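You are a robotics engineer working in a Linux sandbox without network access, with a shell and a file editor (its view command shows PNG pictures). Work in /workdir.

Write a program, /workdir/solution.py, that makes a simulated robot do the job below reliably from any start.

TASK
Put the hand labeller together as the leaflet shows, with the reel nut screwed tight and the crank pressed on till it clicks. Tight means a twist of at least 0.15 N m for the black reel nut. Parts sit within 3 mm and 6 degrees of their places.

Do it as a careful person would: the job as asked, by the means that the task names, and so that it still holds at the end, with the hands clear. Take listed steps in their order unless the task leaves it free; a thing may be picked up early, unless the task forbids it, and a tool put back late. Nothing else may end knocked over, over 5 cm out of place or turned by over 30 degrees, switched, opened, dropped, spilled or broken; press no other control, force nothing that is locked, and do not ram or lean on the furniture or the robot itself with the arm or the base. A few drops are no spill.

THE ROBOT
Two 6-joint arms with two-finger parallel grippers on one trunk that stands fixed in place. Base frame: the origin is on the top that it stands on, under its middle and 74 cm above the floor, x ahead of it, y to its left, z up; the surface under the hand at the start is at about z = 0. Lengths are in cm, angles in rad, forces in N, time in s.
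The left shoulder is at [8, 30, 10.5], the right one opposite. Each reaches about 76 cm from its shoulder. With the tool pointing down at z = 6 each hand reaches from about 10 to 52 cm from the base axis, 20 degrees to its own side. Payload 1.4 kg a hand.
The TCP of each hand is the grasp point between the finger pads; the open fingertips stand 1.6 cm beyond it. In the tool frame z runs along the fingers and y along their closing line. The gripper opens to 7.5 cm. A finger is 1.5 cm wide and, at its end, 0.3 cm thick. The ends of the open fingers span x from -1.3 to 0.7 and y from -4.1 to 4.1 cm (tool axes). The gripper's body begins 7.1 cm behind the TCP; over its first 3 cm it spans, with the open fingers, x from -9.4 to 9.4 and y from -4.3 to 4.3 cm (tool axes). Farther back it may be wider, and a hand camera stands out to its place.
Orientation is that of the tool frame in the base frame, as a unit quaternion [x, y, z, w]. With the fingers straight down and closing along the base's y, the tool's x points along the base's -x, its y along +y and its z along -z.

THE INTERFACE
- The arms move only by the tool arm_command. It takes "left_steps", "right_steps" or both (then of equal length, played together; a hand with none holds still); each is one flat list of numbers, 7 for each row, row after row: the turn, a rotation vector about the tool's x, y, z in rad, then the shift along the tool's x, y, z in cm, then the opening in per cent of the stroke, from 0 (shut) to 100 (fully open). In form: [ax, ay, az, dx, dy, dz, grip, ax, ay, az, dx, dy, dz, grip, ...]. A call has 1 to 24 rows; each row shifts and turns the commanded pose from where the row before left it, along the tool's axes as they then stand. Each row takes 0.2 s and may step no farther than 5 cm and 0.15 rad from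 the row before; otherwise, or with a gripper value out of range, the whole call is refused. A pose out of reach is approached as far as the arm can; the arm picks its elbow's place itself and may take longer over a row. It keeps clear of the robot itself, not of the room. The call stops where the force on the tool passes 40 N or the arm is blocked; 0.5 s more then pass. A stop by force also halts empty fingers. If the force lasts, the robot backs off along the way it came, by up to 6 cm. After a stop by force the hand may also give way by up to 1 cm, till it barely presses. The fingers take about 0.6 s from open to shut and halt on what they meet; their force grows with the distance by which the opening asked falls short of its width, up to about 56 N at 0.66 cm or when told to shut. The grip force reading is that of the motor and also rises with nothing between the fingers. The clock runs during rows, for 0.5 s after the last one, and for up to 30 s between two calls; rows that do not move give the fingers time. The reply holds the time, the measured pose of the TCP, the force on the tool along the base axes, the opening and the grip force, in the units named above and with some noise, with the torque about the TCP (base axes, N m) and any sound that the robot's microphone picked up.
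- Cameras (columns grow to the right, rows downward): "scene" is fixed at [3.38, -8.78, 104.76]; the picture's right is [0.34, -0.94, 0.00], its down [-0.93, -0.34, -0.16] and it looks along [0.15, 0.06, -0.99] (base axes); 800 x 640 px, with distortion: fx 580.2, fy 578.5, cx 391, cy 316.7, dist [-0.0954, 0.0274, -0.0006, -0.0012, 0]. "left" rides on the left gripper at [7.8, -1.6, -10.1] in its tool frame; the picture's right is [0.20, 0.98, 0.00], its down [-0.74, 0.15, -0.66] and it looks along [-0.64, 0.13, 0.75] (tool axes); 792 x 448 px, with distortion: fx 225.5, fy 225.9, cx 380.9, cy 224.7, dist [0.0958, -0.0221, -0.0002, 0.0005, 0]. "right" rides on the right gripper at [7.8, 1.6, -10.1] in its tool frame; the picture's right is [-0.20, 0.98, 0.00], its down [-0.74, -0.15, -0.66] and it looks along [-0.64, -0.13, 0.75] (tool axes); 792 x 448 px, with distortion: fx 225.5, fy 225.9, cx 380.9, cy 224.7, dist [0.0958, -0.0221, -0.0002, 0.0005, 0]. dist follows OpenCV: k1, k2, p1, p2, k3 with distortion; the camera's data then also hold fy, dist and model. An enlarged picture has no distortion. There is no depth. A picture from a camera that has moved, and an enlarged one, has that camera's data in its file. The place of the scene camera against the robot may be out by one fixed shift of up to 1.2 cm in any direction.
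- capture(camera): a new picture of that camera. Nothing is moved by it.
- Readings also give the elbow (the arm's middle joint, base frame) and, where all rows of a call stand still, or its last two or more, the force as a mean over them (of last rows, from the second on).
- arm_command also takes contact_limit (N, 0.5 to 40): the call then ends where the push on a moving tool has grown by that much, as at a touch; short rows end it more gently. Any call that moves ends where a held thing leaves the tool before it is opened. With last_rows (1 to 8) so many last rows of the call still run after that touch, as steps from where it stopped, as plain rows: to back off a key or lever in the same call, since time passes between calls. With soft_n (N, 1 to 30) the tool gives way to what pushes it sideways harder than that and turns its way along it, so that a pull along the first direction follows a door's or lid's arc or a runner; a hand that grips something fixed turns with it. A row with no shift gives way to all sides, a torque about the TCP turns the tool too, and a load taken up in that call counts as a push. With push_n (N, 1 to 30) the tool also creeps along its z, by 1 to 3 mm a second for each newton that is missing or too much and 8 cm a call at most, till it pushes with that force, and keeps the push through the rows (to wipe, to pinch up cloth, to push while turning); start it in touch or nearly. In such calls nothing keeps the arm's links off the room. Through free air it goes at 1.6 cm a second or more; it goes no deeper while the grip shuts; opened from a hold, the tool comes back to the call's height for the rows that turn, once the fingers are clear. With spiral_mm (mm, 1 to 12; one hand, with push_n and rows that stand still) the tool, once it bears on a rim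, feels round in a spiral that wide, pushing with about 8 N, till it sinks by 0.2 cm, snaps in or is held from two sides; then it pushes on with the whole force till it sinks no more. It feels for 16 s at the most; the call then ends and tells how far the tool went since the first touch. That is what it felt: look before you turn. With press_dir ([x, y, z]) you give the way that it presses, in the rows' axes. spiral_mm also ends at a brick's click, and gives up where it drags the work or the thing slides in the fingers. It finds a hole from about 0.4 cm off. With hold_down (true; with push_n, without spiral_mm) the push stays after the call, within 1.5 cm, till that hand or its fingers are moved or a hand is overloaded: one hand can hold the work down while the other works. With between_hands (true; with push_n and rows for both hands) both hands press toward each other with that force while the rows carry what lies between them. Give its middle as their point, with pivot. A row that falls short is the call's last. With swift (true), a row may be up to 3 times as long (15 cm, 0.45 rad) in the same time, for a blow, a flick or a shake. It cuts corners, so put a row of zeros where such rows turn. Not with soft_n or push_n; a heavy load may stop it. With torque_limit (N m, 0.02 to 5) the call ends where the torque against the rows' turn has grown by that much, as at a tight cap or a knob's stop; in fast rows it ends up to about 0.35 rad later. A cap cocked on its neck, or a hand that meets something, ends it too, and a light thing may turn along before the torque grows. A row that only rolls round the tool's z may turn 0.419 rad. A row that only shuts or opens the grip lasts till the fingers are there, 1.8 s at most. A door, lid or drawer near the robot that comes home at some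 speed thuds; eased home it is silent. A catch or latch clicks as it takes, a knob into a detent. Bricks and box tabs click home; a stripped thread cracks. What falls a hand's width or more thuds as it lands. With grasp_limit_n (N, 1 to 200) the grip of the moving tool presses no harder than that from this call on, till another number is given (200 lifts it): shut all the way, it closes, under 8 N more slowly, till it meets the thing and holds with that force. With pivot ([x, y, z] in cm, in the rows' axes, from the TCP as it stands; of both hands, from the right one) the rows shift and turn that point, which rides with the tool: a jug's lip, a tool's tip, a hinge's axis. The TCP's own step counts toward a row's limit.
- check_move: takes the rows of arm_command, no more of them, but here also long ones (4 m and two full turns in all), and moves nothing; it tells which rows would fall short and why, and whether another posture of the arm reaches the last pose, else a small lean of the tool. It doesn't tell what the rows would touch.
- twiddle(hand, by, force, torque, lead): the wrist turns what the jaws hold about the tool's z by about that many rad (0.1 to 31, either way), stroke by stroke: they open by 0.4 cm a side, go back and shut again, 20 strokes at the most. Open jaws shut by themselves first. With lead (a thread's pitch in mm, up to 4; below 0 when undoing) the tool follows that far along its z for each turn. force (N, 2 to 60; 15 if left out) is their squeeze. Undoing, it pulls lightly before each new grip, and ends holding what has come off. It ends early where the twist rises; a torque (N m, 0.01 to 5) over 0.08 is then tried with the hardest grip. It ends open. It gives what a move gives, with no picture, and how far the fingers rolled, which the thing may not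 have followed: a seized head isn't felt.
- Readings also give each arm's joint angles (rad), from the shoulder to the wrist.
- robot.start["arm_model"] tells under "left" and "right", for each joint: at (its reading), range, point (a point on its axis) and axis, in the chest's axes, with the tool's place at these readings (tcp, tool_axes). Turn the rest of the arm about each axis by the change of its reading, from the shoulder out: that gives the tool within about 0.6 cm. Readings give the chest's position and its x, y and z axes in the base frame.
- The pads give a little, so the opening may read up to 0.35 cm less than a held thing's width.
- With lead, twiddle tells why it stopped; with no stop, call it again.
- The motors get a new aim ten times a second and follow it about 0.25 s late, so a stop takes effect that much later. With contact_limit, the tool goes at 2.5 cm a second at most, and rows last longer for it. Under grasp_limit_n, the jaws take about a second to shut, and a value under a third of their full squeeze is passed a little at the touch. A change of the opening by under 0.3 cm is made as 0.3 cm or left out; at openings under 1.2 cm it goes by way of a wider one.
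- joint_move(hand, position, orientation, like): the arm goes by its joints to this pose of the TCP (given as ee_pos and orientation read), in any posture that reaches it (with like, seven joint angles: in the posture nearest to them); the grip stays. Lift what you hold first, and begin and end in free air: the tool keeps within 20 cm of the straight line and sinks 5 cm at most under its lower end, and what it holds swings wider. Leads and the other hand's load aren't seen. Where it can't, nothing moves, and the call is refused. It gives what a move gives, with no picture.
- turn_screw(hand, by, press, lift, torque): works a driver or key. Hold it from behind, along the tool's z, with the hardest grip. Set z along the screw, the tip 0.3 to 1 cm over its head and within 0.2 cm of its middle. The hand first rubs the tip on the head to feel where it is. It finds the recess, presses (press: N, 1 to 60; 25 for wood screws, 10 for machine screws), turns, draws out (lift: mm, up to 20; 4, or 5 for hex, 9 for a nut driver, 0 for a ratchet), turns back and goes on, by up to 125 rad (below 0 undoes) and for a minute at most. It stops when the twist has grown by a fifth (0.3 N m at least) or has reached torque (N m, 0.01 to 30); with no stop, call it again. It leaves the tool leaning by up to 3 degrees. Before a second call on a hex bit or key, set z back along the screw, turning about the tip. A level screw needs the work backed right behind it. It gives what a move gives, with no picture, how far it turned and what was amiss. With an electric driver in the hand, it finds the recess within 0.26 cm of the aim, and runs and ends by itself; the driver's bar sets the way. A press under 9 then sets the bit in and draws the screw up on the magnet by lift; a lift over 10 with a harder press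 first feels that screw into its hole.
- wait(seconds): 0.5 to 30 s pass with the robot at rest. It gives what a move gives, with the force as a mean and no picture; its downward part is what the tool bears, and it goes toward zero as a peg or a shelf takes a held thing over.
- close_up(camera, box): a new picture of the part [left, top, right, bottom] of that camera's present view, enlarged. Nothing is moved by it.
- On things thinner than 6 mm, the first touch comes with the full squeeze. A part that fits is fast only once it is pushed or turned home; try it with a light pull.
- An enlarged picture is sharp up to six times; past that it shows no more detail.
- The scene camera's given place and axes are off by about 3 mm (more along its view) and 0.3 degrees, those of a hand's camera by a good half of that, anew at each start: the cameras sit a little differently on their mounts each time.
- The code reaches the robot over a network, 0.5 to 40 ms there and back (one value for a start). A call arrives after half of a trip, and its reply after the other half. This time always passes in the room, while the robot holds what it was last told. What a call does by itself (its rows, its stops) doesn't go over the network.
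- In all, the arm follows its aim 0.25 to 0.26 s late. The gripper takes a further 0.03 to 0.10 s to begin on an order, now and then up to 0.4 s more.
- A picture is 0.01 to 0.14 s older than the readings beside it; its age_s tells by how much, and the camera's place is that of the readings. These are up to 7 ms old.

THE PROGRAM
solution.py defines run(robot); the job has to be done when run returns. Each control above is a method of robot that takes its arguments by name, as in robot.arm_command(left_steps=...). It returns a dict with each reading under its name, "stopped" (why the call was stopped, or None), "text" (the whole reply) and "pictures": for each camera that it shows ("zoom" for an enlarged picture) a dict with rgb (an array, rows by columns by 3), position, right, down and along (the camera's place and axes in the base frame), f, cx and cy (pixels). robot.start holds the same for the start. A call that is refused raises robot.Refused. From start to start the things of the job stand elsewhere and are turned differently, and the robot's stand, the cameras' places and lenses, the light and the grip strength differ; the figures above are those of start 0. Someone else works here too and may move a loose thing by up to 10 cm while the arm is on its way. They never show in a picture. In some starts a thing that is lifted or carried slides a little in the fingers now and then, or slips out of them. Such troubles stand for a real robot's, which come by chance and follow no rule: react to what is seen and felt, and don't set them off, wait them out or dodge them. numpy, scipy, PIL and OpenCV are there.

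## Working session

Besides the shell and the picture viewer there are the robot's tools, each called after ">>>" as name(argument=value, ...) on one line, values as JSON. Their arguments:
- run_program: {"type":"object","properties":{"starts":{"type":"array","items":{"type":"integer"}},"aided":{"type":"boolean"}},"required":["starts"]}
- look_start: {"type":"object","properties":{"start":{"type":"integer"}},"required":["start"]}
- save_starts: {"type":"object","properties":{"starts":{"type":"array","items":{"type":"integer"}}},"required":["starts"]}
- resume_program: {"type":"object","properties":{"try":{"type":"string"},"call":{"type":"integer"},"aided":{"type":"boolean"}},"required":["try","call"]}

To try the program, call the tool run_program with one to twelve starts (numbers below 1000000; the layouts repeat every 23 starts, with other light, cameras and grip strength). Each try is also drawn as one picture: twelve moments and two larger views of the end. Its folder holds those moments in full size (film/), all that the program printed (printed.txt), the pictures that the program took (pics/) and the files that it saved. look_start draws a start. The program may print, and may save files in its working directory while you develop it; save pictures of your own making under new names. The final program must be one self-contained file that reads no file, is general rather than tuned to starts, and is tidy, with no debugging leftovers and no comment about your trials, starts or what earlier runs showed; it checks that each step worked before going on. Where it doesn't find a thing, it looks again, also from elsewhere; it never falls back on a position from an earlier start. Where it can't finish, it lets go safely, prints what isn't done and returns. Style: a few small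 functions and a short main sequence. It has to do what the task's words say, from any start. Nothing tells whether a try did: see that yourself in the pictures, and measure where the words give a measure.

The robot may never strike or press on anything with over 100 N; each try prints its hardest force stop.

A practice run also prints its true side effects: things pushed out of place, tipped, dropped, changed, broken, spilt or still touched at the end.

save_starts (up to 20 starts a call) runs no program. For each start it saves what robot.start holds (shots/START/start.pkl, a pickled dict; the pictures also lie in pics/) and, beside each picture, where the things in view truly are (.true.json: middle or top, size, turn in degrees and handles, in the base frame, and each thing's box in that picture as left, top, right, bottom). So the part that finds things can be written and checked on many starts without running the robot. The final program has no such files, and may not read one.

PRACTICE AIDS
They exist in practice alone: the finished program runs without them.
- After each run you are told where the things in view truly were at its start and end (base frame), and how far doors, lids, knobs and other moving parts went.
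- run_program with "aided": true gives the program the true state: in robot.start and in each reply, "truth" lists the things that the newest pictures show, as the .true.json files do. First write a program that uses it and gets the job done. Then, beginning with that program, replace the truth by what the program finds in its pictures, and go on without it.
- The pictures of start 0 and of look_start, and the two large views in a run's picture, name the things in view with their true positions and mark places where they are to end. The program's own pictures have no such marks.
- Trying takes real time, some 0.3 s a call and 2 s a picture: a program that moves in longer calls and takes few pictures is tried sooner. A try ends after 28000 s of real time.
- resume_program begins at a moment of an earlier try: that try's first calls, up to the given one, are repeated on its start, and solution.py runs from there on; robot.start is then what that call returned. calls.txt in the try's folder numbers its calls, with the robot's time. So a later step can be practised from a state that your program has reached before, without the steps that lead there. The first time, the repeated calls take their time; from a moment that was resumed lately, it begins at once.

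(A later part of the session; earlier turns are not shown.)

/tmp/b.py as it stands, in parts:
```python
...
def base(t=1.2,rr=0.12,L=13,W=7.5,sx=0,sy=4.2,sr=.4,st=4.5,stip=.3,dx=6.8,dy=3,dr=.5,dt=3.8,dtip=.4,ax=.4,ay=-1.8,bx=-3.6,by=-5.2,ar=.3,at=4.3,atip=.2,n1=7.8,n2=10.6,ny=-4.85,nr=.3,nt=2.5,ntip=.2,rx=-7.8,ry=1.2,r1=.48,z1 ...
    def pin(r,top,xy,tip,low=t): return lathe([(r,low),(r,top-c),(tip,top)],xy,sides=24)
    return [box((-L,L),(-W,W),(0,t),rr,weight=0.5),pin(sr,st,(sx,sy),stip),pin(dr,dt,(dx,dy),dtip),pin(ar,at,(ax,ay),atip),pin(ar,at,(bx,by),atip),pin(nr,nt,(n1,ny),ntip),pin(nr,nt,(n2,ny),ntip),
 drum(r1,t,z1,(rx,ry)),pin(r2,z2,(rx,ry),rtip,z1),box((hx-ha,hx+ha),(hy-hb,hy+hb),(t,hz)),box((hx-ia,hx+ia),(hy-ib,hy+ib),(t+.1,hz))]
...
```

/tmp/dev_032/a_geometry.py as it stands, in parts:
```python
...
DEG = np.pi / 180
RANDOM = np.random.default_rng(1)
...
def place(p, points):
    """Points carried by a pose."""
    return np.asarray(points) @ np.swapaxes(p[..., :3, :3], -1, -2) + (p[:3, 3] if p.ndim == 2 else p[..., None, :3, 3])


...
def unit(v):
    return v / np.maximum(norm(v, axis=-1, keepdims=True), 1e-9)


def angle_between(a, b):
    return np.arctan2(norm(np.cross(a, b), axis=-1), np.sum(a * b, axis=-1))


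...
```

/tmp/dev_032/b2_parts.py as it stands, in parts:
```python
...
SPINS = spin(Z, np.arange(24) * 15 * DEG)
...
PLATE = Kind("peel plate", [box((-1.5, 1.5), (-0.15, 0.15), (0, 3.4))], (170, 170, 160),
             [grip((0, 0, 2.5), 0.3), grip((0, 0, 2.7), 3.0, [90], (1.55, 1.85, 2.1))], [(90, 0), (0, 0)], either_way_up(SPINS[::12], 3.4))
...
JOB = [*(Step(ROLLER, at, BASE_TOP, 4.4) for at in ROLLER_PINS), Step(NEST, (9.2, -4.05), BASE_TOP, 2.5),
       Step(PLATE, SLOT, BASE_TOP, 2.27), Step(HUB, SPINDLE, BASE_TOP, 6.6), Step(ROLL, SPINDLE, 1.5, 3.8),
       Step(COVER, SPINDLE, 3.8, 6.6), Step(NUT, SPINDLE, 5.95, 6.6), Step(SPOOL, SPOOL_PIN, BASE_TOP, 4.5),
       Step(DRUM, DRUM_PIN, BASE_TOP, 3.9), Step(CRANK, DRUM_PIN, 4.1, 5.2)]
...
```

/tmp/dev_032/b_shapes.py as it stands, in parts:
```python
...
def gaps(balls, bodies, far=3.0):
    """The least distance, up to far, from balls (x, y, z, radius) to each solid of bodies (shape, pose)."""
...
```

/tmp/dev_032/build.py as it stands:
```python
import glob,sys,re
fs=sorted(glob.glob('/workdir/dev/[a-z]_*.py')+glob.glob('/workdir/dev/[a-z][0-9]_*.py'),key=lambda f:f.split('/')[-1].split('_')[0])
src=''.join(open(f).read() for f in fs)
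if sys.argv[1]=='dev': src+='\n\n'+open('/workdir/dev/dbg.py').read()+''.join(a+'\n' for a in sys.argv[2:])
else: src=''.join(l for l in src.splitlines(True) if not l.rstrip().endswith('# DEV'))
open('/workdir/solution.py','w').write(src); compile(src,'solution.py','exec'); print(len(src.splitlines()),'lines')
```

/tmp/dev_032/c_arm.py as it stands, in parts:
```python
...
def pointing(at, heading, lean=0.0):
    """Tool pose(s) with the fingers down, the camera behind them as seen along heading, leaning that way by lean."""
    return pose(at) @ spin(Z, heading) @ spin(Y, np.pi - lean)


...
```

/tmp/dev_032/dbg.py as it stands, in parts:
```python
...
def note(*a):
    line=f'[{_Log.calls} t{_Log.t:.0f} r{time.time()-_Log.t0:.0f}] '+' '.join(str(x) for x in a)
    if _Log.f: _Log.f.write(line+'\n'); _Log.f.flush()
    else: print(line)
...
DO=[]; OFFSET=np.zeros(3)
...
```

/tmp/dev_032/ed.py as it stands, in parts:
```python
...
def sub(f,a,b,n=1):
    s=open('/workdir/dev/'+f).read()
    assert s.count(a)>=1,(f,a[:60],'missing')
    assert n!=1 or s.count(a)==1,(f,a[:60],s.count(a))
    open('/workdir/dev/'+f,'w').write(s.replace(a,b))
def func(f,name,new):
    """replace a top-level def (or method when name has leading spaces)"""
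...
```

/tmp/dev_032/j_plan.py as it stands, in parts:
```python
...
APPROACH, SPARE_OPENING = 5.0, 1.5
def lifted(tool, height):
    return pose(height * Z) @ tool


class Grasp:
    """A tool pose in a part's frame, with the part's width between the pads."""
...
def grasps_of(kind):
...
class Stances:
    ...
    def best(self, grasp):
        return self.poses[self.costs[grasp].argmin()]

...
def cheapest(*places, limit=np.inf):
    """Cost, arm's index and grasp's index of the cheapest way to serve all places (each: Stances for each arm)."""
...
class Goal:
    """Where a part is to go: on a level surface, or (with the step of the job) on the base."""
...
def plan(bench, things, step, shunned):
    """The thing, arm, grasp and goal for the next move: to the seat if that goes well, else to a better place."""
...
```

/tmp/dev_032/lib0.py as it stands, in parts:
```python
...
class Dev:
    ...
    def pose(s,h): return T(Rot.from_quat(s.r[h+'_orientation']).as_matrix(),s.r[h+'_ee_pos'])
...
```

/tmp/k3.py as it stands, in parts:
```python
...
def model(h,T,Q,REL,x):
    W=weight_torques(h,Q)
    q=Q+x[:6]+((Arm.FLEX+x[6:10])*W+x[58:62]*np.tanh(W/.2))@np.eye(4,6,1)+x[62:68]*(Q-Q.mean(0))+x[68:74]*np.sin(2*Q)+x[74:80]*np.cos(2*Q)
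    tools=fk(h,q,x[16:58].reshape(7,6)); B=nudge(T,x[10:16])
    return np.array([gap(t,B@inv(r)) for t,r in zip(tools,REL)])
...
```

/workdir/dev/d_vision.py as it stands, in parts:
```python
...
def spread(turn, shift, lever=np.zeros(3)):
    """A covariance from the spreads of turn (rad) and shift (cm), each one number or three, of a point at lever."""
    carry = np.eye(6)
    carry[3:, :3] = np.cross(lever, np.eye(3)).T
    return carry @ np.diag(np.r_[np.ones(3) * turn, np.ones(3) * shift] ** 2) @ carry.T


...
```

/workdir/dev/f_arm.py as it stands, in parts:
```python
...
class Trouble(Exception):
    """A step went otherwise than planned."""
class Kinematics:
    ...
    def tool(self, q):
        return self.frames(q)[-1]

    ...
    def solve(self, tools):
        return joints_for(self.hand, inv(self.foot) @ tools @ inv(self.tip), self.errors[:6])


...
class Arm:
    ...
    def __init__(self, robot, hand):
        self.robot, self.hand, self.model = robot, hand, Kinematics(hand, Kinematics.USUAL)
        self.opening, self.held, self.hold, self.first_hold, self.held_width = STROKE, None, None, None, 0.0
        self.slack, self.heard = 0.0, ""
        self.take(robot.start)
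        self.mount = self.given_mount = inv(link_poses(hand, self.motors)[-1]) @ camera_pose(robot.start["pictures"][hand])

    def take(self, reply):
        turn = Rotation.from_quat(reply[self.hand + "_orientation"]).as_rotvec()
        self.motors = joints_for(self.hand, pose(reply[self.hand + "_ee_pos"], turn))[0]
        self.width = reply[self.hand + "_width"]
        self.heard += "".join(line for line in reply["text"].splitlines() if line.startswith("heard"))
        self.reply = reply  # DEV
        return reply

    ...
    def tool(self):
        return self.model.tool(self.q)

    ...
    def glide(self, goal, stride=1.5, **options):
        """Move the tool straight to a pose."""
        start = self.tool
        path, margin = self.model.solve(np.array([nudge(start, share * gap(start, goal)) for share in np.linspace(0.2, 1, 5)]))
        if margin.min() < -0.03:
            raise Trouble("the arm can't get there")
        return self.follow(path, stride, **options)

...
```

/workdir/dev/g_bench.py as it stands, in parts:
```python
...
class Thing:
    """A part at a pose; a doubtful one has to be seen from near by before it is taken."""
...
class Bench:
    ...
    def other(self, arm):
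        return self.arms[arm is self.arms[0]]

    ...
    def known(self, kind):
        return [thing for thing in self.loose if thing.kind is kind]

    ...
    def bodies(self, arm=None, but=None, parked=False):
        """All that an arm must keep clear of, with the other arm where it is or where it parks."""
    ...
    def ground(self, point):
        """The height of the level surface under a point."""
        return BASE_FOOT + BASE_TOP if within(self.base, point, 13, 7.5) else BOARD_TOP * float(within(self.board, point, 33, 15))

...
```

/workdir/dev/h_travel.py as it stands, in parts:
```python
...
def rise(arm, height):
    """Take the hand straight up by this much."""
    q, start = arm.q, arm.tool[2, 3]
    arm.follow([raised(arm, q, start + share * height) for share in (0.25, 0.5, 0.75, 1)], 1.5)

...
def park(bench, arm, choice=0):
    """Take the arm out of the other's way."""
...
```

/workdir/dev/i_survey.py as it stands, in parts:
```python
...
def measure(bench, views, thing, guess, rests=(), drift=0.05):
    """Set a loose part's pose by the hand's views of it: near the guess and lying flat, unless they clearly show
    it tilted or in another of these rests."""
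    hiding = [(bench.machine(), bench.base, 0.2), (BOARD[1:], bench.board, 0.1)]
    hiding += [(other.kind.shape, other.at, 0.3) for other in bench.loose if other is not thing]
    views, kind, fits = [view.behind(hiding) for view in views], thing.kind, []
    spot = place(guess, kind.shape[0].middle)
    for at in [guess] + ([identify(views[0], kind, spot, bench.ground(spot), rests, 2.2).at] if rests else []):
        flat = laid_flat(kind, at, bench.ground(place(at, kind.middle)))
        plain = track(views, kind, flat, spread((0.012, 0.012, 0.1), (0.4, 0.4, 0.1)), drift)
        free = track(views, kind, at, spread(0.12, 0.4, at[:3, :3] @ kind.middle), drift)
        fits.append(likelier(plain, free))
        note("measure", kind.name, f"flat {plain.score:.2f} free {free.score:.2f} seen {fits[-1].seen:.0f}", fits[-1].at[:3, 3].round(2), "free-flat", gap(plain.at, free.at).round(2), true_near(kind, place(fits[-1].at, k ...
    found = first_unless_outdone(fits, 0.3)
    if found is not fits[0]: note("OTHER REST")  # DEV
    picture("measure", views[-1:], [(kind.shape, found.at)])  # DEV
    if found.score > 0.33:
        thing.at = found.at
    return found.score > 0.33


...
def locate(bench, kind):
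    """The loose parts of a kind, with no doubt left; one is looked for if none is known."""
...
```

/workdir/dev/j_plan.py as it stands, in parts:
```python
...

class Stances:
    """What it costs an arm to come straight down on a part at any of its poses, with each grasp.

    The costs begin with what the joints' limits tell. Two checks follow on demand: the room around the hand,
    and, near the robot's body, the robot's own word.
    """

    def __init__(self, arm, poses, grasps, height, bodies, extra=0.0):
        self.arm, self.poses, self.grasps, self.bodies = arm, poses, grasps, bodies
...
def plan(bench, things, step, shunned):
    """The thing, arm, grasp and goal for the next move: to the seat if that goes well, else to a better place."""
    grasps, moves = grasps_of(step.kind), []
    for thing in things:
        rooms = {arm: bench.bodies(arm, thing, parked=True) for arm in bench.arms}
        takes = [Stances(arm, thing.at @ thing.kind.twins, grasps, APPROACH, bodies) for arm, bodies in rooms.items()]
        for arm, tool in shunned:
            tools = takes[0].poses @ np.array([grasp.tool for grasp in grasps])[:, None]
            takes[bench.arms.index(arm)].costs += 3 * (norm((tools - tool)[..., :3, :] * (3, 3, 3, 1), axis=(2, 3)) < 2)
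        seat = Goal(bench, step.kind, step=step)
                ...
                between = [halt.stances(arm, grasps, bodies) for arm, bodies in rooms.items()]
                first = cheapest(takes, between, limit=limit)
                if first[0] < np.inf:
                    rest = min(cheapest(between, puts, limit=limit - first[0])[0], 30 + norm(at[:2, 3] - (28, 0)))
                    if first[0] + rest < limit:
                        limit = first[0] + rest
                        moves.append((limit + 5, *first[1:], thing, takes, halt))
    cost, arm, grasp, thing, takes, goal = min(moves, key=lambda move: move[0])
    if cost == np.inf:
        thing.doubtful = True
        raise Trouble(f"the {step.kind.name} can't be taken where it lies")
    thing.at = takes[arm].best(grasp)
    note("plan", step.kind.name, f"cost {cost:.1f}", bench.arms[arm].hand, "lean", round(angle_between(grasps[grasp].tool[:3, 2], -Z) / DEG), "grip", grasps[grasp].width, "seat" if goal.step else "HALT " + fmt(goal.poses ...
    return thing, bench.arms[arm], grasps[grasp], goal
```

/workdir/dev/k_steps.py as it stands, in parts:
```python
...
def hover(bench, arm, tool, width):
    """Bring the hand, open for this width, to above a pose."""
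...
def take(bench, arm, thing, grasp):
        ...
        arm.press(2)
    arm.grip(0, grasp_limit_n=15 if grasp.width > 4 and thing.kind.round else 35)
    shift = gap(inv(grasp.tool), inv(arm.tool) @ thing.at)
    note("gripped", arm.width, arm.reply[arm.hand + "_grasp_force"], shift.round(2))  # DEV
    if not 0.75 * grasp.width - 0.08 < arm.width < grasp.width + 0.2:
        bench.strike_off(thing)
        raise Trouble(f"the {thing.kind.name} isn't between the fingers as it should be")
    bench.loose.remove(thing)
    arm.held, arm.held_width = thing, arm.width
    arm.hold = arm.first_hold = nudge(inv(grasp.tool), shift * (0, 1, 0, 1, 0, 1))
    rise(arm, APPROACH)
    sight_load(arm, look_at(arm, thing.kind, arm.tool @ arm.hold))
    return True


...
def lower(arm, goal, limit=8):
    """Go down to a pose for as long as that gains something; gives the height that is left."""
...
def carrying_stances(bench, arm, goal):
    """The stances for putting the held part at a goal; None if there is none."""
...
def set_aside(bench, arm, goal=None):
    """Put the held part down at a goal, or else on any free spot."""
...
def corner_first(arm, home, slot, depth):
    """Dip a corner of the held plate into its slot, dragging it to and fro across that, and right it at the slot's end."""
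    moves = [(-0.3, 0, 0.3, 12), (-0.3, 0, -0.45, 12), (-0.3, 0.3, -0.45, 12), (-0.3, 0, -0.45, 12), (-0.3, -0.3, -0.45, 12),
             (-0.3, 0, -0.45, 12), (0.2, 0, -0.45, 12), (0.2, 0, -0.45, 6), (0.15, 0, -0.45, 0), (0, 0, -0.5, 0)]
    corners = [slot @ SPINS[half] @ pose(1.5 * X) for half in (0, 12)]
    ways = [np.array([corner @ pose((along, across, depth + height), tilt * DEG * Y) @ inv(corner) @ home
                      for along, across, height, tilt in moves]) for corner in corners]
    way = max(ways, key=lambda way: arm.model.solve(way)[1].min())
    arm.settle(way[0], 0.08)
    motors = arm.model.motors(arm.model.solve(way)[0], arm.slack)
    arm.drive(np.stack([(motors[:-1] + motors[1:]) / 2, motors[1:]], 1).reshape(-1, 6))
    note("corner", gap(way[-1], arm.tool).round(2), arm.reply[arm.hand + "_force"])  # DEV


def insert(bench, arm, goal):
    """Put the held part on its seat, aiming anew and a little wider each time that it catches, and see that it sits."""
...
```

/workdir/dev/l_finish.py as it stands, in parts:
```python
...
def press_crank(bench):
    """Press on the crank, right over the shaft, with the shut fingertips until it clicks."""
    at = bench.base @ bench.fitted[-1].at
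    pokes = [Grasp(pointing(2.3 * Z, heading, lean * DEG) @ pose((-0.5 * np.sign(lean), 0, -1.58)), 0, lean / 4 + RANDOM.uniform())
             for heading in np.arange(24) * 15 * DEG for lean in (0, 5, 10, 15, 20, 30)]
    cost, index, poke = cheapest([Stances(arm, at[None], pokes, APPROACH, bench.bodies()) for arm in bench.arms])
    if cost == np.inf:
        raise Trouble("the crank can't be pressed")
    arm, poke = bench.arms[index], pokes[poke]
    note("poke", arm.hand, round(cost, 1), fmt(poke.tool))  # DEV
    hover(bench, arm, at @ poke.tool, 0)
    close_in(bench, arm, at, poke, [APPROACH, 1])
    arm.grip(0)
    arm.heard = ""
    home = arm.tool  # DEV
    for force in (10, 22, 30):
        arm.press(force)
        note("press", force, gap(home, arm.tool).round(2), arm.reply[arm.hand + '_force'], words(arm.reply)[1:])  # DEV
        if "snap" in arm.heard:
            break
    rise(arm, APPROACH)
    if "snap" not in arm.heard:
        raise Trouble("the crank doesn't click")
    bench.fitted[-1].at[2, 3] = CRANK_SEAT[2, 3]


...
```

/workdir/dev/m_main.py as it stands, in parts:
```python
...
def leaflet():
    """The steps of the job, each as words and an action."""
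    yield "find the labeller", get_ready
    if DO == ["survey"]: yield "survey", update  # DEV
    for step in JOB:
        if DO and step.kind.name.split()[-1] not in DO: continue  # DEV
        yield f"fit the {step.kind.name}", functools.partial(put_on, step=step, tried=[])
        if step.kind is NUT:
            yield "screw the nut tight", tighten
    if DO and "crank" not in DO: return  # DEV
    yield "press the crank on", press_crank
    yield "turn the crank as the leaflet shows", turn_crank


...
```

```bash
cd /workdir && cat > /tmp/e2.py <<'E'
exec(open('/workdir/dev/ed.py').read())
sub('i_survey.py','spread((0.012, 0.012, 0.1), (0.4, 0.4, 0.1))','spread((0.012, 0.012, 0.1), (0.4, 0.4, 0.18))')
sub('j_plan.py','''    if cost == np.inf:
        thing.doubtful = True
        raise Trouble(f"the {step.kind.name} can't be taken where it lies")
''','''    if cost == np.inf:
        return None
''')
sub('j_plan.py','''"""The thing, arm, grasp and goal for the next move: to the seat if that goes well, else to a better place."""''',
 '''"""The thing, arm, grasp and goal for the next move, if there is one: to the seat if that goes well, else to a better place."""''')
sub('j_plan.py','''class Stances:''','''def pokes(leans):
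    """Tool poses with the shut fingertips on the origin."""
    return [Grasp(pointing((0, 0, 0), heading, lean * DEG) @ pose((-0.5 * np.sign(lean), 0, -1.58)), -SPARE_OPENING,
                  lean / 4 + RANDOM.uniform()) for heading in np.arange(24) * 15 * DEG for lean in leans]


class Stances:''')
sub('f_arm.py','self.slack, self.heard = 0.0, ""','self.slack, self.heard, self.misses = 0.0, "", 0')
sub('k_steps.py','arm.held, arm.held_width = thing, arm.width','arm.held, arm.held_width, arm.misses = thing, arm.width, 0')
func('k_steps.py','put_on','''
def shove(bench, thing):
    """Push a part that can't be taken where it lies a little way toward more room."""
    points, others = place(thing.at, thing.kind.filling), bench.bodies(but=thing)
    balls, ways, grasps = np.pad(points + 0.3 * Z, ((0, 0), (0, 1))), SPINS[:, :3, 0], pokes((0, 15, 30, 45))
    room = np.array([[gaps(balls + np.r_[far * way, 0], others) for far in (1, 2, 3)] for way in ways])
    costs = np.sum((3 - room[:, -1]) ** 2, 1) + 100 * (room.min((1, 2)) < 0) + 2 * ways @ unit(thing.middle - 28 * X)
    for way in ways[np.argsort(costs + RANDOM.uniform(0, 3, len(ways)))]:
        start = thing.middle + (((points - thing.middle) @ way).min() - 1.3) * way
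        start[2] = max(points[:, 2].min(), bench.ground(start)) + 0.25
        ends = [[Stances(arm, pose(at)[None], grasps, APPROACH, bench.bodies(arm, but, parked=True)) for arm in bench.arms]
                for at, but in ((start, None), (start + 3.5 * way, thing))]
        cost, index, poke = cheapest(*ends, limit=40)
        if cost < np.inf:
            arm, poke = bench.arms[index], grasps[poke]
            note("shove", arm.hand, round(cost, 1), start.round(1), way.round(1))  # DEV
            hover(bench, arm, pose(start) @ poke.tool, poke.width)
            if lower(arm, pose(start) @ poke.tool, 6) < 0.6:
                arm.glide(pose(3.5 * way) @ arm.tool, 0.5, contact_limit=12)
                thing.at = pose(2.5 * way) @ thing.at
            thing.doubtful = True
            return rise(arm, APPROACH)
    raise Trouble(f"the {thing.kind.name} can't be taken where it lies")


def fetch(bench, step, shunned):
    """Take a step's part, or bring it to lie so that it can be taken better; grasps that were tried are shunned."""
    move = plan(bench, locate(bench, step.kind), step, shunned)
    if not move:
        for thing in bench.known(step.kind):
            thing.doubtful = True
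        move = plan(bench, locate(bench, step.kind), step, shunned)
    if not move:
        return shove(bench, bench.known(step.kind)[0])
    thing, arm, grasp, goal = move
    shunned.append((arm, thing.at @ grasp.tool))
    if not take(bench, arm, thing, grasp):
        shunned.pop()
    elif not goal.step:
        set_aside(bench, arm, goal)


def put_on(bench, step, shunned):
    """Fetch a step's part, regripping it where that is needed, and put it on its seat."""
    for _ in range(8):
        arm, seat = next((arm for arm in bench.arms if arm.held), None), Goal(bench, step.kind, step=step)
        if not arm:
            fetch(bench, step, shunned)
        elif arm.misses < 2 and carrying_stances(bench, arm, seat) or not set_aside(bench, arm):
            arm.misses += 1
            return insert(bench, arm, seat)
    raise Trouble(f"the {step.kind.name} can't be brought to its place")
''')
sub('m_main.py','tried=[]','shunned=[]')
sub('l_finish.py','''    pokes = [Grasp(pointing(2.3 * Z, heading, lean * DEG) @ pose((-0.5 * np.sign(lean), 0, -1.58)), 0, lean / 4 + RANDOM.uniform())
             for heading in np.arange(24) * 15 * DEG for lean in (0, 5, 10, 15, 20, 30)]
    cost, index, poke = cheapest([Stances(arm, at[None], pokes, APPROACH, bench.bodies()) for arm in bench.arms])
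''','''    grasps = [Grasp(lifted(poke.tool, 2.3), 0, poke.cost) for poke in pokes((0, 5, 10, 15, 20, 30))]
    cost, index, poke = cheapest([Stances(arm, at[None], grasps, APPROACH, bench.bodies()) for arm in bench.arms])
''')
sub('l_finish.py','arm, poke = bench.arms[index], pokes[poke]','arm, poke = bench.arms[index], grasps[poke]')
E
python3 /tmp/e2.py && python3 dev/build.py dev "DO=['plate']"
```

```text
1969 lines
```

>>> run_program(starts=[12,13,16,17,0,2], aided=true)

```text
start 12: the program ran to its end; ended at 119 s after 92 calls; force stops 0; side effects: none; picture: runs/033_start12/film.png
truly, at the start (base frame, cm): labeller base middle [33.0, -2.0, 4.3], turned -90.0 degrees; grey reel hub middle [47.8, 26.8, 2.1], turned 29.0 degrees; ampoule label roll middle [36.0, 17.9, 1.9], turned 41.0 degrees; red reel cover middle [17.2, 5.2, 1.2], turned 123.0 degrees; white guide roller middle [8.0, 15.1, 1.4], turned -167.0 degrees; white guide roller middle [26.7, -24.6, 2.2], turned -127.0 degrees; steel peel plate middle [46.0, -8.0, 2.5], turned -90.0 degrees; blue take-up spool middle [41.1, -30.2, 2.3], turned 167.0 degrees; black drive drum middle [45.8, -19.0, 2.8], turned -5.0 degrees; orange ampoule nest middle [13.9, -16.1, 0.8], turned 17.0 degrees; black reel nut middle [47.3, 3.5, 1.5], turned -160.0 degrees; crank middle [31.9, -32.6, 1.8], turned -62.0 degrees; labeller work board middle [35.0, -2.0, 1.0], turned -90.0 degrees; labeller leaflet middle [62.0, -5.0, 13.3], turned -91.0 degrees
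truly, at the end (base frame, cm): labeller base middle [33.0, -2.0, 4.3], turned -90.0 degrees; grey reel hub middle [47.8, 26.8, 2.1], turned 29.0 degrees; ampoule label roll middle [36.0, 17.9, 1.9], turned 41.0 degrees; red reel cover middle [17.2, 5.2, 1.2], turned 123.0 degrees; white guide roller middle [8.0, 15.1, 1.4], turned -167.0 degrees; white guide roller middle [26.7, -24.6, 2.2], turned -127.0 degrees; steel peel plate middle [29.0, -5.6, 4.0], turned -90.0 degrees; blue take-up spool middle [41.1, -30.2, 2.3], turned 167.0 degrees; black drive drum middle [45.8, -19.0, 2.8], turned -5.0 degrees; orange ampoule nest middle [13.9, -16.1, 0.8], turned 17.0 degrees; black reel nut middle [47.3, 3.5, 1.5], turned -160.0 degrees; crank middle [31.9, -32.6, 1.8], turned -62.0 degrees

start 13: the program ran to its end; ended at 173 s after 146 calls; force stops 0; side effects: none; picture: runs/033_start13/film.png
truly, at the start (base frame, cm): labeller base middle [33.0, -7.0, 4.3], turned -90.0 degrees; grey reel hub middle [48.3, 23.3, 2.1], turned 34.0 degrees; ampoule label roll middle [34.5, 11.5, 1.9], turned -90.0 degrees; red reel cover middle [26.1, 26.8, 1.4], turned 172.0 degrees; white guide roller middle [9.9, 6.8, 1.4], turned 21.0 degrees; white guide roller middle [20.7, -27.4, 2.2], turned -123.0 degrees; steel peel plate middle [46.0, -13.0, 2.5], turned -90.0 degrees; blue take-up spool middle [50.7, -41.2, 2.0], turned 44.0 degrees; black drive drum middle [45.2, -20.3, 2.8], turned 26.0 degrees; orange ampoule nest middle [27.7, -35.9, 1.6], turned 89.0 degrees; black reel nut middle [47.8, 6.4, 1.5], turned -49.0 degrees; crank middle [32.3, -26.7, 1.8], turned 170.0 degrees; labeller work board middle [35.0, -7.0, 1.0], turned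 -90.0 degrees; labeller leaflet middle [62.4, -7.4, 13.3], turned -91.0 degrees; red tape gun middle [24.9, 68.5, 2.9], turned 0.0 degrees
truly, at the end (base frame, cm): labeller base middle [33.0, -7.0, 4.3], turned -90.0 degrees; grey reel hub middle [48.3, 23.3, 2.1], turned 34.0 degrees; ampoule label roll middle [34.5, 11.5, 1.9], turned -90.0 degrees; red reel cover middle [26.1, 26.8, 1.4], turned 172.0 degrees; white guide roller middle [9.9, 6.8, 1.4], turned 21.0 degrees; white guide roller middle [20.7, -27.4, 2.2], turned -123.0 degrees; steel peel plate middle [29.0, -10.6, 4.0], turned -90.0 degrees; blue take-up spool middle [50.8, -41.2, 2.0], turned 44.0 degrees; black drive drum middle [45.2, -20.3, 2.8], turned 26.0 degrees; orange ampoule nest middle [27.7, -35.9, 1.6], turned 89.0 degrees; black reel nut middle [47.8, 6.4, 1.5], turned -49.0 degrees; crank middle [32.3, -26.7, 1.8], turned 170.0 degrees; red tape gun middle [24.9, 68.5, 2.9], turned 0.0 degrees

start 16: the program ran to its end; ended at 110 s after 100 calls; force stops 0; side effects: none; picture: runs/033_start16/film.png
truly, at the start (base frame, cm): labeller base middle [28.0, -2.0, 4.3], turned -90.0 degrees; grey reel hub middle [44.5, 28.7, 2.1], turned 64.0 degrees; ampoule label roll middle [41.3, 7.8, 1.9], turned -178.0 degrees; red reel cover middle [25.5, 29.4, 1.5], turned 20.0 degrees; white guide roller middle [13.6, 15.7, 0.9], turned 87.0 degrees; white guide roller middle [10.5, 2.5, 1.4], turned -61.0 degrees; steel peel plate middle [41.0, -8.0, 2.5], turned -90.0 degrees; blue take-up spool middle [45.6, -34.6, 2.1], turned -71.0 degrees; black drive drum middle [42.0, -16.5, 2.8], turned -115.0 degrees; orange ampoule nest middle [16.8, -4.5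, 1.6], turned 111.0 degrees; black reel nut middle [31.3, 17.9, 1.5], turned 47.0 degrees; crank middle [27.3, -35.7, 1.5], turned -160.0 degrees; labeller work board middle [30.0, -2.0, 1.0], turned -90.0 degrees; labeller leaflet middle [56.8, 0.0, 13.3], turned -90.0 degrees
truly, at the end (base frame, cm): labeller base middle [28.0, -2.0, 4.3], turned -90.0 degrees; grey reel hub middle [44.5, 28.7, 2.1], turned 64.0 degrees; ampoule label roll middle [41.3, 7.8, 1.9], turned -178.0 degrees; red reel cover middle [25.5, 29.4, 1.5], turned 20.0 degrees; white guide roller middle [10.5, 2.5, 1.4], turned -61.0 degrees; steel peel plate middle [24.0, -5.6, 4.0], turned -90.0 degrees; blue take-up spool middle [45.6, -34.6, 2.1], turned -71.0 degrees; black drive drum middle [42.0, -16.5, 2.8], turned -115.0 degrees; orange ampoule nest middle [16.8, -4.5, 1.6], turned 111.0 degrees; black reel nut middle [31.3, 17.9, 1.5], turned 47.0 degrees; crank middle [27.3, -35.7, 1.5], turned -160.0 degrees; red tape gun middle [19.9, 73.5, 2.9], turned 0.0 degrees

start 17: the program ran to its end; ended at 110 s after 82 calls; force stops 0; side effects: none; picture: runs/033_start17/film.png
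truly, at the start (base frame, cm): labeller base middle [33.0, 8.0, 4.3], turned -90.0 degrees; grey reel hub middle [48.3, 37.2, 2.1], turned 176.0 degrees; ampoule label roll middle [34.5, 26.5, 1.9], turned -90.0 degrees; red reel cover middle [14.5, 6.2, 0.7], turned -51.0 degrees; white guide roller middle [13.3, 29.5, 1.4], turned -113.0 degrees; white guide roller middle [17.3, -2.8, 1.4], turned 53.0 degrees; steel peel plate middle [46.0, 2.0, 2.5], turned -90.0 degrees; blue take-up spool middle [47.5, -17.1, 2.3], turned -114.0 degrees; black drive drum middle [48.4, 20.3, 2.8], turned 114.0 degrees; orange ampoule nest middle [29.2, -20.3, 1.6], turned -145.0 degrees; black reel nut middle [46.7, 28.9, 1.5], turned 34.0 degrees; crank middle [37.7, -16.0, 1.8], turned 112.0 degrees; labeller work board middle [35.0, 8.0, 1.0], turned -90.0 degrees; labeller leaflet middle [62.5, 8.0, 13.3], turned -90.0 degrees
truly, at the end (base frame, cm): labeller base middle [33.0, 8.0, 4.3], turned -90.0 degrees; grey reel hub middle [48.3, 37.2, 2.1], turned 176.0 degrees; ampoule label roll middle [34.5, 26.5, 1.9], turned -90.0 degrees; red reel cover middle [14.5, 6.2, 0.7], turned -51.0 degrees; white guide roller middle [13.3, 29.5, 1.4], turned -113.0 degrees; white guide roller middle [17.3, -2.8, 1.4], turned 53.0 degrees; steel peel plate middle [29.0, 4.4, 4.0], turned -90.0 degrees; blue take-up spool middle [47.5, -17.1, 2.3], turned -114.0 degrees; black drive drum middle [48.4, 20.3, 2.8], turned 114.0 degrees; orange ampoule nest middle [29.2, -20.3, 1.6], turned -145.0 degrees; black reel nut middle [46.7, 28.9, 1.5], turned 34.0 degrees; crank middle [37.7, -16.0, 1.8], turned 112.0 degrees

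start 0: the program ran to its end; ended at 137 s after 96 calls; force stops 0; side effects: none; picture: runs/033_start0/film.png
truly, at the start (base frame, cm): labeller base middle [28.6, 4.4, 4.3], turned -89.0 degrees; grey reel hub middle [28.6, 34.9, 2.1], turned 35.0 degrees; ampoule label roll middle [39.4, 22.7, 1.9], turned -20.0 degrees; red reel cover middle [11.9, 13.0, 1.1], turned 162.0 degrees; white guide roller middle [14.0, 31.3, 1.4], turned 13.0 degrees; white guide roller middle [16.1, -5.1, 2.2], turned 174.0 degrees; steel peel plate middle [41.7, -1.5, 2.5], turned -89.0 degrees; blue take-up spool middle [38.6, -21.1, 2.3], turned -54.0 degrees; black drive drum middle [39.3, -14.0, 2.8], turned -89.0 degrees; orange ampoule nest middle [9.0, -11.6, 0.8], turned 116.0 degrees; black reel nut middle [39.3, 3.4, 1.5], turned -45.0 degrees; crank middle [29.4, -30.2, 1.1], turned 23.0 degrees; labeller work board middle [30.6, 4.4, 1.0], turned -89.0 degrees; labeller leaflet middle [57.5, 3.0, 13.3], turned -90.0 degrees
truly, at the end (base frame, cm): labeller base middle [28.6, 4.4, 4.3], turned -89.0 degrees; grey reel hub middle [28.6, 34.9, 2.1], turned 35.0 degrees; ampoule label roll middle [39.4, 22.7, 1.9], turned -20.0 degrees; red reel cover middle [11.9, 13.0, 1.1], turned 162.0 degrees; white guide roller middle [14.0, 31.3, 1.4], turned 13.0 degrees; white guide roller middle [16.1, -5.1, 2.2], turned 174.0 degrees; steel peel plate middle [24.7, 0.7, 4.0], turned -89.0 degrees; blue take-up spool middle [38.6, -21.1, 2.3], turned -54.0 degrees; black drive drum middle [39.3, -14.0, 2.8], turned -89.0 degrees; orange ampoule nest middle [9.0, -11.6, 0.8], turned 116.0 degrees; black reel nut middle [39.3, 3.4, 1.5],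 turned -45.0 degrees; crank middle [29.4, -30.2, 1.1], turned 23.0 degrees

start 2: the program ran to its end; ended at 175 s after 102 calls; force stops 0; side effects: none; picture: runs/033_start2/film.png
truly, at the start (base frame, cm): labeller base middle [33.0, -2.0, 4.3], turned -90.0 degrees; grey reel hub middle [38.6, 25.9, 2.1], turned -172.0 degrees; ampoule label roll middle [47.0, -0.8, 1.9], turned -79.0 degrees; red reel cover middle [24.4, 20.2, 1.5], turned -164.0 degrees; white guide roller middle [20.1, 2.5, 2.2], turned -68.0 degrees; white guide roller middle [11.7, -15.9, 1.4], turned -165.0 degrees; steel peel plate middle [46.0, -8.0, 2.5], turned -90.0 degrees; blue take-up spool middle [48.6, -31.6, 2.3], turned 80.0 degrees; black drive drum middle [48.1, -16.5, 2.8], turned -91.0 degrees; orange ampoule nest middle [25.7, -23.6, 1.6], turned 125.0 degrees; black reel nut middle [49.8, 12.5, 1.5], turned 106.0 degrees; crank middle [40.5, -31.2, 1.8], turned -155.0 degrees; labeller work board middle [35.0, -2.0, 1.0], turned -90.0 degrees; labeller leaflet middle [62.5, -2.0, 13.3], turned -90.0 degrees
truly, at the end (base frame, cm): labeller base middle [33.0, -2.0, 4.3], turned -90.0 degrees; grey reel hub middle [38.6, 25.9, 2.1], turned -172.0 degrees; ampoule label roll middle [47.0, -0.8, 1.9], turned -79.0 degrees; red reel cover middle [24.4, 20.2, 1.5], turned -164.0 degrees; white guide roller middle [20.1, 2.5, 2.2], turned -68.0 degrees; white guide roller middle [11.7, -15.9, 1.4], turned -165.0 degrees; steel peel plate middle [29.0, -5.6, 4.0], turned -90.0 degrees; blue take-up spool middle [48.6, -31.6, 2.3], turned 80.0 degrees; black drive drum middle [48.1, -16.5, 2.8], turned -91.0 degrees; orange ampoule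 nest middle [25.7, -23.6, 1.6], turned 125.0 degrees; black reel nut middle [49.8, 12.5, 1.5], turned 106.0 degrees; crank middle [40.5, -31.2, 1.8], turned -155.0 degrees
```

```bash
cd /workdir && for s in 12 13 16 17 0 2; do echo "== $s"; grep -h " park \| corner \| down \|TROUBLE\|on pin\|search.*None\| plan \| board \| base " runs/033_start$s/log.txt | sed 's/  */ /g' | cut -c1-120; done | awk '!/search/ || c++<12'
```

```text
== 12
[0 t0 r0] park left 0 [0. 0.1 0. 0.05 0.06 0.01 0.03 0.17]
[1 t4 r2] park right 0 [0. 0.15 0. 0.06 0.06 0.01 0.04 0.18]
[3 t9 r6] board [34.5 -1.28 -0.17] [ -0.7 0.9 -90. ] 0.67
[5 t9 r8] base [32.33 -1.43 1.13] [ 0.3 -0.2 -90. ] 0.61
[33 t64 r45] park left 0 [0. 0.11 0. 0.06 0.07 0.01 0.04 0.16]
[33 t64 r45] park right 0 [0. 0.14 0. 0.06 0.06 0.02 0.05 0.17]
[54 t64 r72] plan peel plate cost 1.8 right lean 10 grip 0.3 seat tilt 10
[83 t106 r104] corner [ 0.01 -0. 0.01 0.16 0.23 0.18] [-1.2, -3.1, -0.9]
[84 t108 r105] down 8 False [ 0. -0. 0. 0.14 0.12 -0.11] [0.9, 1.2, 1.6]
[87 t111 r108] on pin peel plate 0.63 [-0. 0. -0.01 -0.06 0.03 0.02] err[-0.01 0.13 0.02] tilt 0
[91 t114 r110] park left 0 [0. 0.11 0. 0.06 0.07 0.01 0.04 0.16]
[91 t114 r110] park right 0 [0. 0.14 0. 0.07 0.07 0.02 0.05 0.17]
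== 13
[0 t0 r0] park left 3 [0.18 0.17 0.23 0.09 0.09 0.1 0.11 0.12]
[1 t4 r2] park right 0 [0. 0. 0. 0.01 0.08 0. 0. 0.03]
[3 t8 r5] board [34.75 -7.76 0.25] [ 0.4 0.4 -89.6] 0.54
[5 t8 r8] base [32.74 -7.54 1.12] [ -0.4 -0.7 -90.1] 0.55
[33 t58 r42] park left 3 [0.18 0.18 0.23 0.09 0.09 0.1 0.12 0.12]
[34 t61 r43] park right 0 [0. 0. 0. 0.01 0.07 0. 0. 0.04]
[36 t61 r45] search red cover 0.38 None None
[64 t61 r81] plan peel plate cost 2.2 right lean 20 grip 0.3 seat tilt 20
[88 t100 r112] corner [ 0.02 -0.01 0.02 0.02 0.07 0.35] [-1.9, -2.1, 0.6]
[89 t102 r114] down 8 True [ 0.01 -0.01 0.01 0.07 0.08 0.91] [-0.1, 0.3, 2.5]
[95 t109 r124] corner [ 0.03 -0.01 -0. 0.04 0.26 0.33] [-1.2, -1.2, 6.6]
[96 t111 r125] down 8 True [ 0.02 -0. -0. 0.04 0.35 0.94] [-1.6, -1.7, 0.9]
[102 t118 r135] corner [ 0.02 -0.01 0.01 0.04 0.42 0.38] [-1.8, -2.4, 4.6]
[103 t120 r137] down 8 True [ 0.02 -0.01 0.01 0.11 0.46 0.88] [-1.9, -3.8, 2.2]
[111 t129 r149] corner [ 0.02 -0.01 0. 0.03 0.39 0.32] [-2.0, -1.8, 9.6]
[112 t130 r151] down 8 True [ 0.03 -0.01 0. 0.06 0.44 0.93] [-0.2, 0.5, 2.6]
[118 t138 r161] corner [ 0.02 -0.01 0. 0.08 0.14 0.32] [-1.5, -1.8, 4.1]
[119 t139 r163] down 8 True [ 0.01 -0.01 0. 0.08 0.17 0.92] [-1.5, -1.9, 1.4]
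[129 t150 r175] corner [ 0.01 -0.01 0.01 0.05 0.02 0.3 ] [-1.7, -2.7, 3.5]
[130 t151 r177] down 8 True [ 0. -0.01 -0. 0.09 0.07 0.89] [-2.6, -1.8, -0.5]
[136 t158 r186] corner [ 0. -0.01 0.01 0.12 0.08 -0. ] [0.0, -2.5, -1.3]
[137 t160 r189] down 8 False [ 0. -0.01 -0. 0.15 0.06 -0.22] [0.3, -0.3, 0.6]
[140 t162 r191] on pin peel plate 0.64 [ 0. -0.01 -0.01 -0.03 0.01 0.05] err[ 0.01 -0. 0.05] tilt 0
[144 t166 r193] park left 3 [0.18 0.18 0.23 0.09 0.09 0.1 0.12 0.12]
[145 t169 r194] park right 0 [0. 0. 0. 0.01 0.07 0. 0. 0.03]
== 16
[0 t0 r0] park left 6 [0.27 0.25 0.3 0.15 0.14 0.16 0.13 0.14]
[1 t2 r1] park right 0 [0. 0. 0. 0. 0.04 0. 0. 0.02]
[3 t6 r4] board [30.46 -2.28 -0.05] [ -0.3 -0.1 -89.9] 0.52
[5 t6 r7] base [28.45 -2.3 1.12] [ -0.1 -0.3 -90. ] 0.59
[33 t53 r40] park left 5 [0.27 0.26 0.3 0.14 0.13 0.14 0.13 0.15]
[34 t56 r41] park right 0 [0. 0. 0. 0.01 0.04 0. 0. 0.02]
[36 t56 r44] search red cover 0.38 None None
[45 t56 r56] search grey hub 0.38 None None
[52 t56 r64] search black nut 0.38 None None
[56 t56 r69] search crank 0.38 None None
[64 t56 r77] search white roller 0.38 None None
[65 t56 r78] plan peel plate cost 1.8 right lean 10 grip 0.3 seat tilt 10
[90 t95 r109] corner [ 0.01 -0. 0. 0.11 -0.04 0.09] [-1.4, -1.4, -0.7]
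[91 t96 r111] down 8 False [ 0. 0. -0. 0.02 -0.07 -0.13] [0.2, 0.4, 4.0]
[94 t99 r113] on pin peel plate 0.63 [ 0. -0. -0.01 -0.02 0.01 -0.03] err[-0.02 0.01 -0.03] tilt 0
[98 t102 r116] park left 5 [0.27 0.26 0.3 0.14 0.13 0.14 0.13 0.15]
[99 t105 r117] park right 0 [0. 0. 0. 0.01 0.04 0. 0. 0.02]
== 17
[0 t0 r0] park left 0 [0. 0.04 0. 0.04 0.05 0. 0.01 0.14]
[1 t4 r3] park right 2 [0.09 0.16 0.01 0.05 0.04 0.02 0.1 0.15]
[3 t9 r7] board [35.38 8.58 -0.19] [ -0.3 0.7 -89.8] 0.74
[5 t9 r9] base [33.25 8.55 1.11] [ 0.4 -0.2 -89.7] 0.64
[33 t60 r46] park left 0 [0. 0.03 0. 0.04 0.05 0. 0.01 0.15]
[33 t60 r46] park right 2 [0.08 0.16 0. 0.05 0.03 0.02 0.09 0.16]
[49 t62 r65] plan peel plate cost 2.4 left lean 30 grip 0.3 seat tilt 31
[72 t96 r95] corner [-0.02 -0. -0.01 0.01 -0.12 0.17] [-2.6, 2.1, -0.7]
[73 t97 r97] down 8 False [-0.01 -0. -0. 0.04 -0.08 -0.08] [0.7, -1.2, 5.1]
[76 t100 r100] on pin peel plate 0.61 [-0.01 -0. 0. 0.06 0. -0.02] err[ 0.03 -0.08 -0.02] tilt 0
[80 t103 r102] park left 0 [0. 0.02 0. 0.03 0.05 0. 0.01 0.14]
[81 t108 r104] park right 2 [0.08 0.16 0. 0.05 0.04 0.02 0.09 0.16]
== 0
[0 t0 r0] park left 0 [0. 0.06 0. 0.04 0.05 0. 0.02 0.17]
[1 t4 r2] park right 2 [0.04 0.17 0. 0.06 0.04 0.02 0.07 0.17]
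[3 t9 r6] board [31.56 4.28 -0.62] [ -0.8 0.9 -89.4] 0.68
[5 t9 r9] base [29.39 4.23 1.11] [ 0.4 -0.1 -89.3] 0.61
[35 t66 r47] park left 0 [0. 0.08 0. 0.05 0.06 0.01 0.02 0.15]
[35 t66 r47] park right 2 [0.04 0.18 0. 0.06 0.05 0.02 0.07 0.16]
[59 t88 r79] plan peel plate cost 1.6 left lean 20 grip 0.3 seat tilt 20
[86 t123 r110] corner [-0.01 0. -0. 0.04 -0. 0.14] [-2.1, 2.5, -1.3]
[87 t124 r112] down 8 True [0. 0. 0. 0.1 0.01 0.04] [-1.4, 3.2, 0.1]
[90 t127 r115] on pin peel plate 0.73 [ 0. -0. -0. -0.01 -0. 0.05] err[ 0.04 -0.06 0.05] tilt 0
[94 t130 r116] park left 0 [0. 0.08 0. 0.05 0.06 0.01 0.02 0.15]
[95 t135 r118] park right 2 [0.04 0.18 0. 0.06 0.05 0.02 0.07 0.16]
== 2
[0 t0 r0] park left 0 [0. 0.14 0. 0.05 0.05 0.01 0.04 0.17]
[1 t4 r3] park right 0 [0. 0.11 0. 0.05 0.05 0.01 0.03 0.18]
[3 t9 r7] board [33.93 -1.85 0.36] [ -0.8 0.8 -90.3] 0.7
[5 t9 r9] base [31.8 -1.91 1.12] [ 0.5 -0.2 -90.4] 0.62
[32 t63 r45] park left 0 [0. 0.14 0. 0.05 0.05 0.01 0.03 0.17]
[32 t63 r45] park right 0 [0. 0.12 0. 0.05 0.05 0.01 0.03 0.18]
[62 t101 r115] plan peel plate cost 2.2 right lean 20 grip 0.3 seat tilt 20
[86 t154 r152] corner [ 0.01 0. 0. -0.06 0.25 0.29] [-2.2, -2.0, 6.2]
[87 t155 r154] down 8 True [ 0.01 0.01 0. -0.17 0.24 0.9 ] [-2.4, -3.2, 0.9]
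[93 t163 r162] corner [ 0.02 -0.01 0. 0.12 0.12 0.06] [-1.9, -1.7, -0.3]
[94 t164 r164] down 8 False [ 0. -0. 0. 0.05 0.14 -0.04] [1.1, 0.9, 1.0]
[97 t167 r167] on pin peel plate 0.68 [ 0. -0.01 -0.01 -0.04 0.01 -0. ] err[-0.06 -0.01 -0. ] tilt 0
[101 t170 r169] park left 0 [0. 0.13 0. 0.05 0.05 0.01 0.04 0.18]
[101 t170 r169] park right 0 [0. 0.12 0. 0.05 0.05 0.01 0.03 0.17]
```

```bash
cd /workdir && cat > /tmp/e3.py <<'E'
exec(open('/workdir/dev/ed.py').read())
sub('k_steps.py','''    moves = [(-0.3, 0, 0.3, 12), (-0.3, 0, -0.45, 12), (-0.3, 0.3, -0.45, 12), (-0.3, 0, -0.45, 12), (-0.3, -0.3, -0.45, 12),
             (-0.3, 0, -0.45, 12), (0.2, 0, -0.45, 12), (0.2, 0, -0.45, 6), (0.15, 0, -0.45, 0), (0, 0, -0.5, 0)]
''','''    moves = [(-0.7, 0, 0.3, 12), *((-0.7, across, -0.45, 12) for across in (0, 0.6, 0, -0.6, 0)), (0, 0, -0.45, 12),
             (0.6, 0, -0.45, 12), (0.6, 0, -0.45, 6), (0.5, 0, -0.45, 0), (0, 0, -0.5, 0)]
''')
sub('k_steps.py','key=lambda way: arm.model.solve(way)[1].min())','key=lambda way: min(arm.model.solve(way)[1].min(), 0.05) - 0.01 * way[0, 2, 2])')
sub('m_main.py','''    if DO == ["survey"]: yield "survey", update  # DEV
''','''    if DO == ["survey"]: yield "survey", update  # DEV
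    if DO == ["plates"]: yield "plates", plates  # DEV
''')
s=open('/workdir/dev/dbg.py').read()
s+='''
def plates(bench):
    step=JOB[3]; put_on(bench,step,[])
    shunned=[]
    for k in range(5):
        t=bench.fitted.pop(); t=Thing(PLATE,bench.base@t.at); bench.loose.append(t)
        arm=bench.arms[k%2]; gs=[g for g in grasps_of(PLATE) if g.width<1]
        park(bench,bench.other(arm))
        st=Stances(arm,t.at@PLATE.twins,gs,APPROACH,bench.bodies(arm,t),np.random.default_rng().uniform(0,2,(len(gs),1)))
        c,_,g=cheapest([st])
        if c==np.inf: bench.fitted.append(Thing(PLATE,inv(bench.base)@t.at)); bench.loose.remove(t); continue
        t.at=st.best(g); note('plan peel plate cost',round(c,1),arm.hand,'lean',round(angle_between(gs[g].tool[:3,2],-Z)/DEG),'grip 0.3 seat')
        if take(bench,arm,t,gs[g]): insert(bench,arm,Goal(bench,PLATE,step=step))
        else: put_on(bench,step,[])
'''
open('/workdir/dev/dbg.py','w').write(s)
E
python3 /tmp/e3.py && python3 dev/build.py dev "DO=['plates']" "SEARCH_ORDER=(PLATE,)"
```

```text
1985 lines
```

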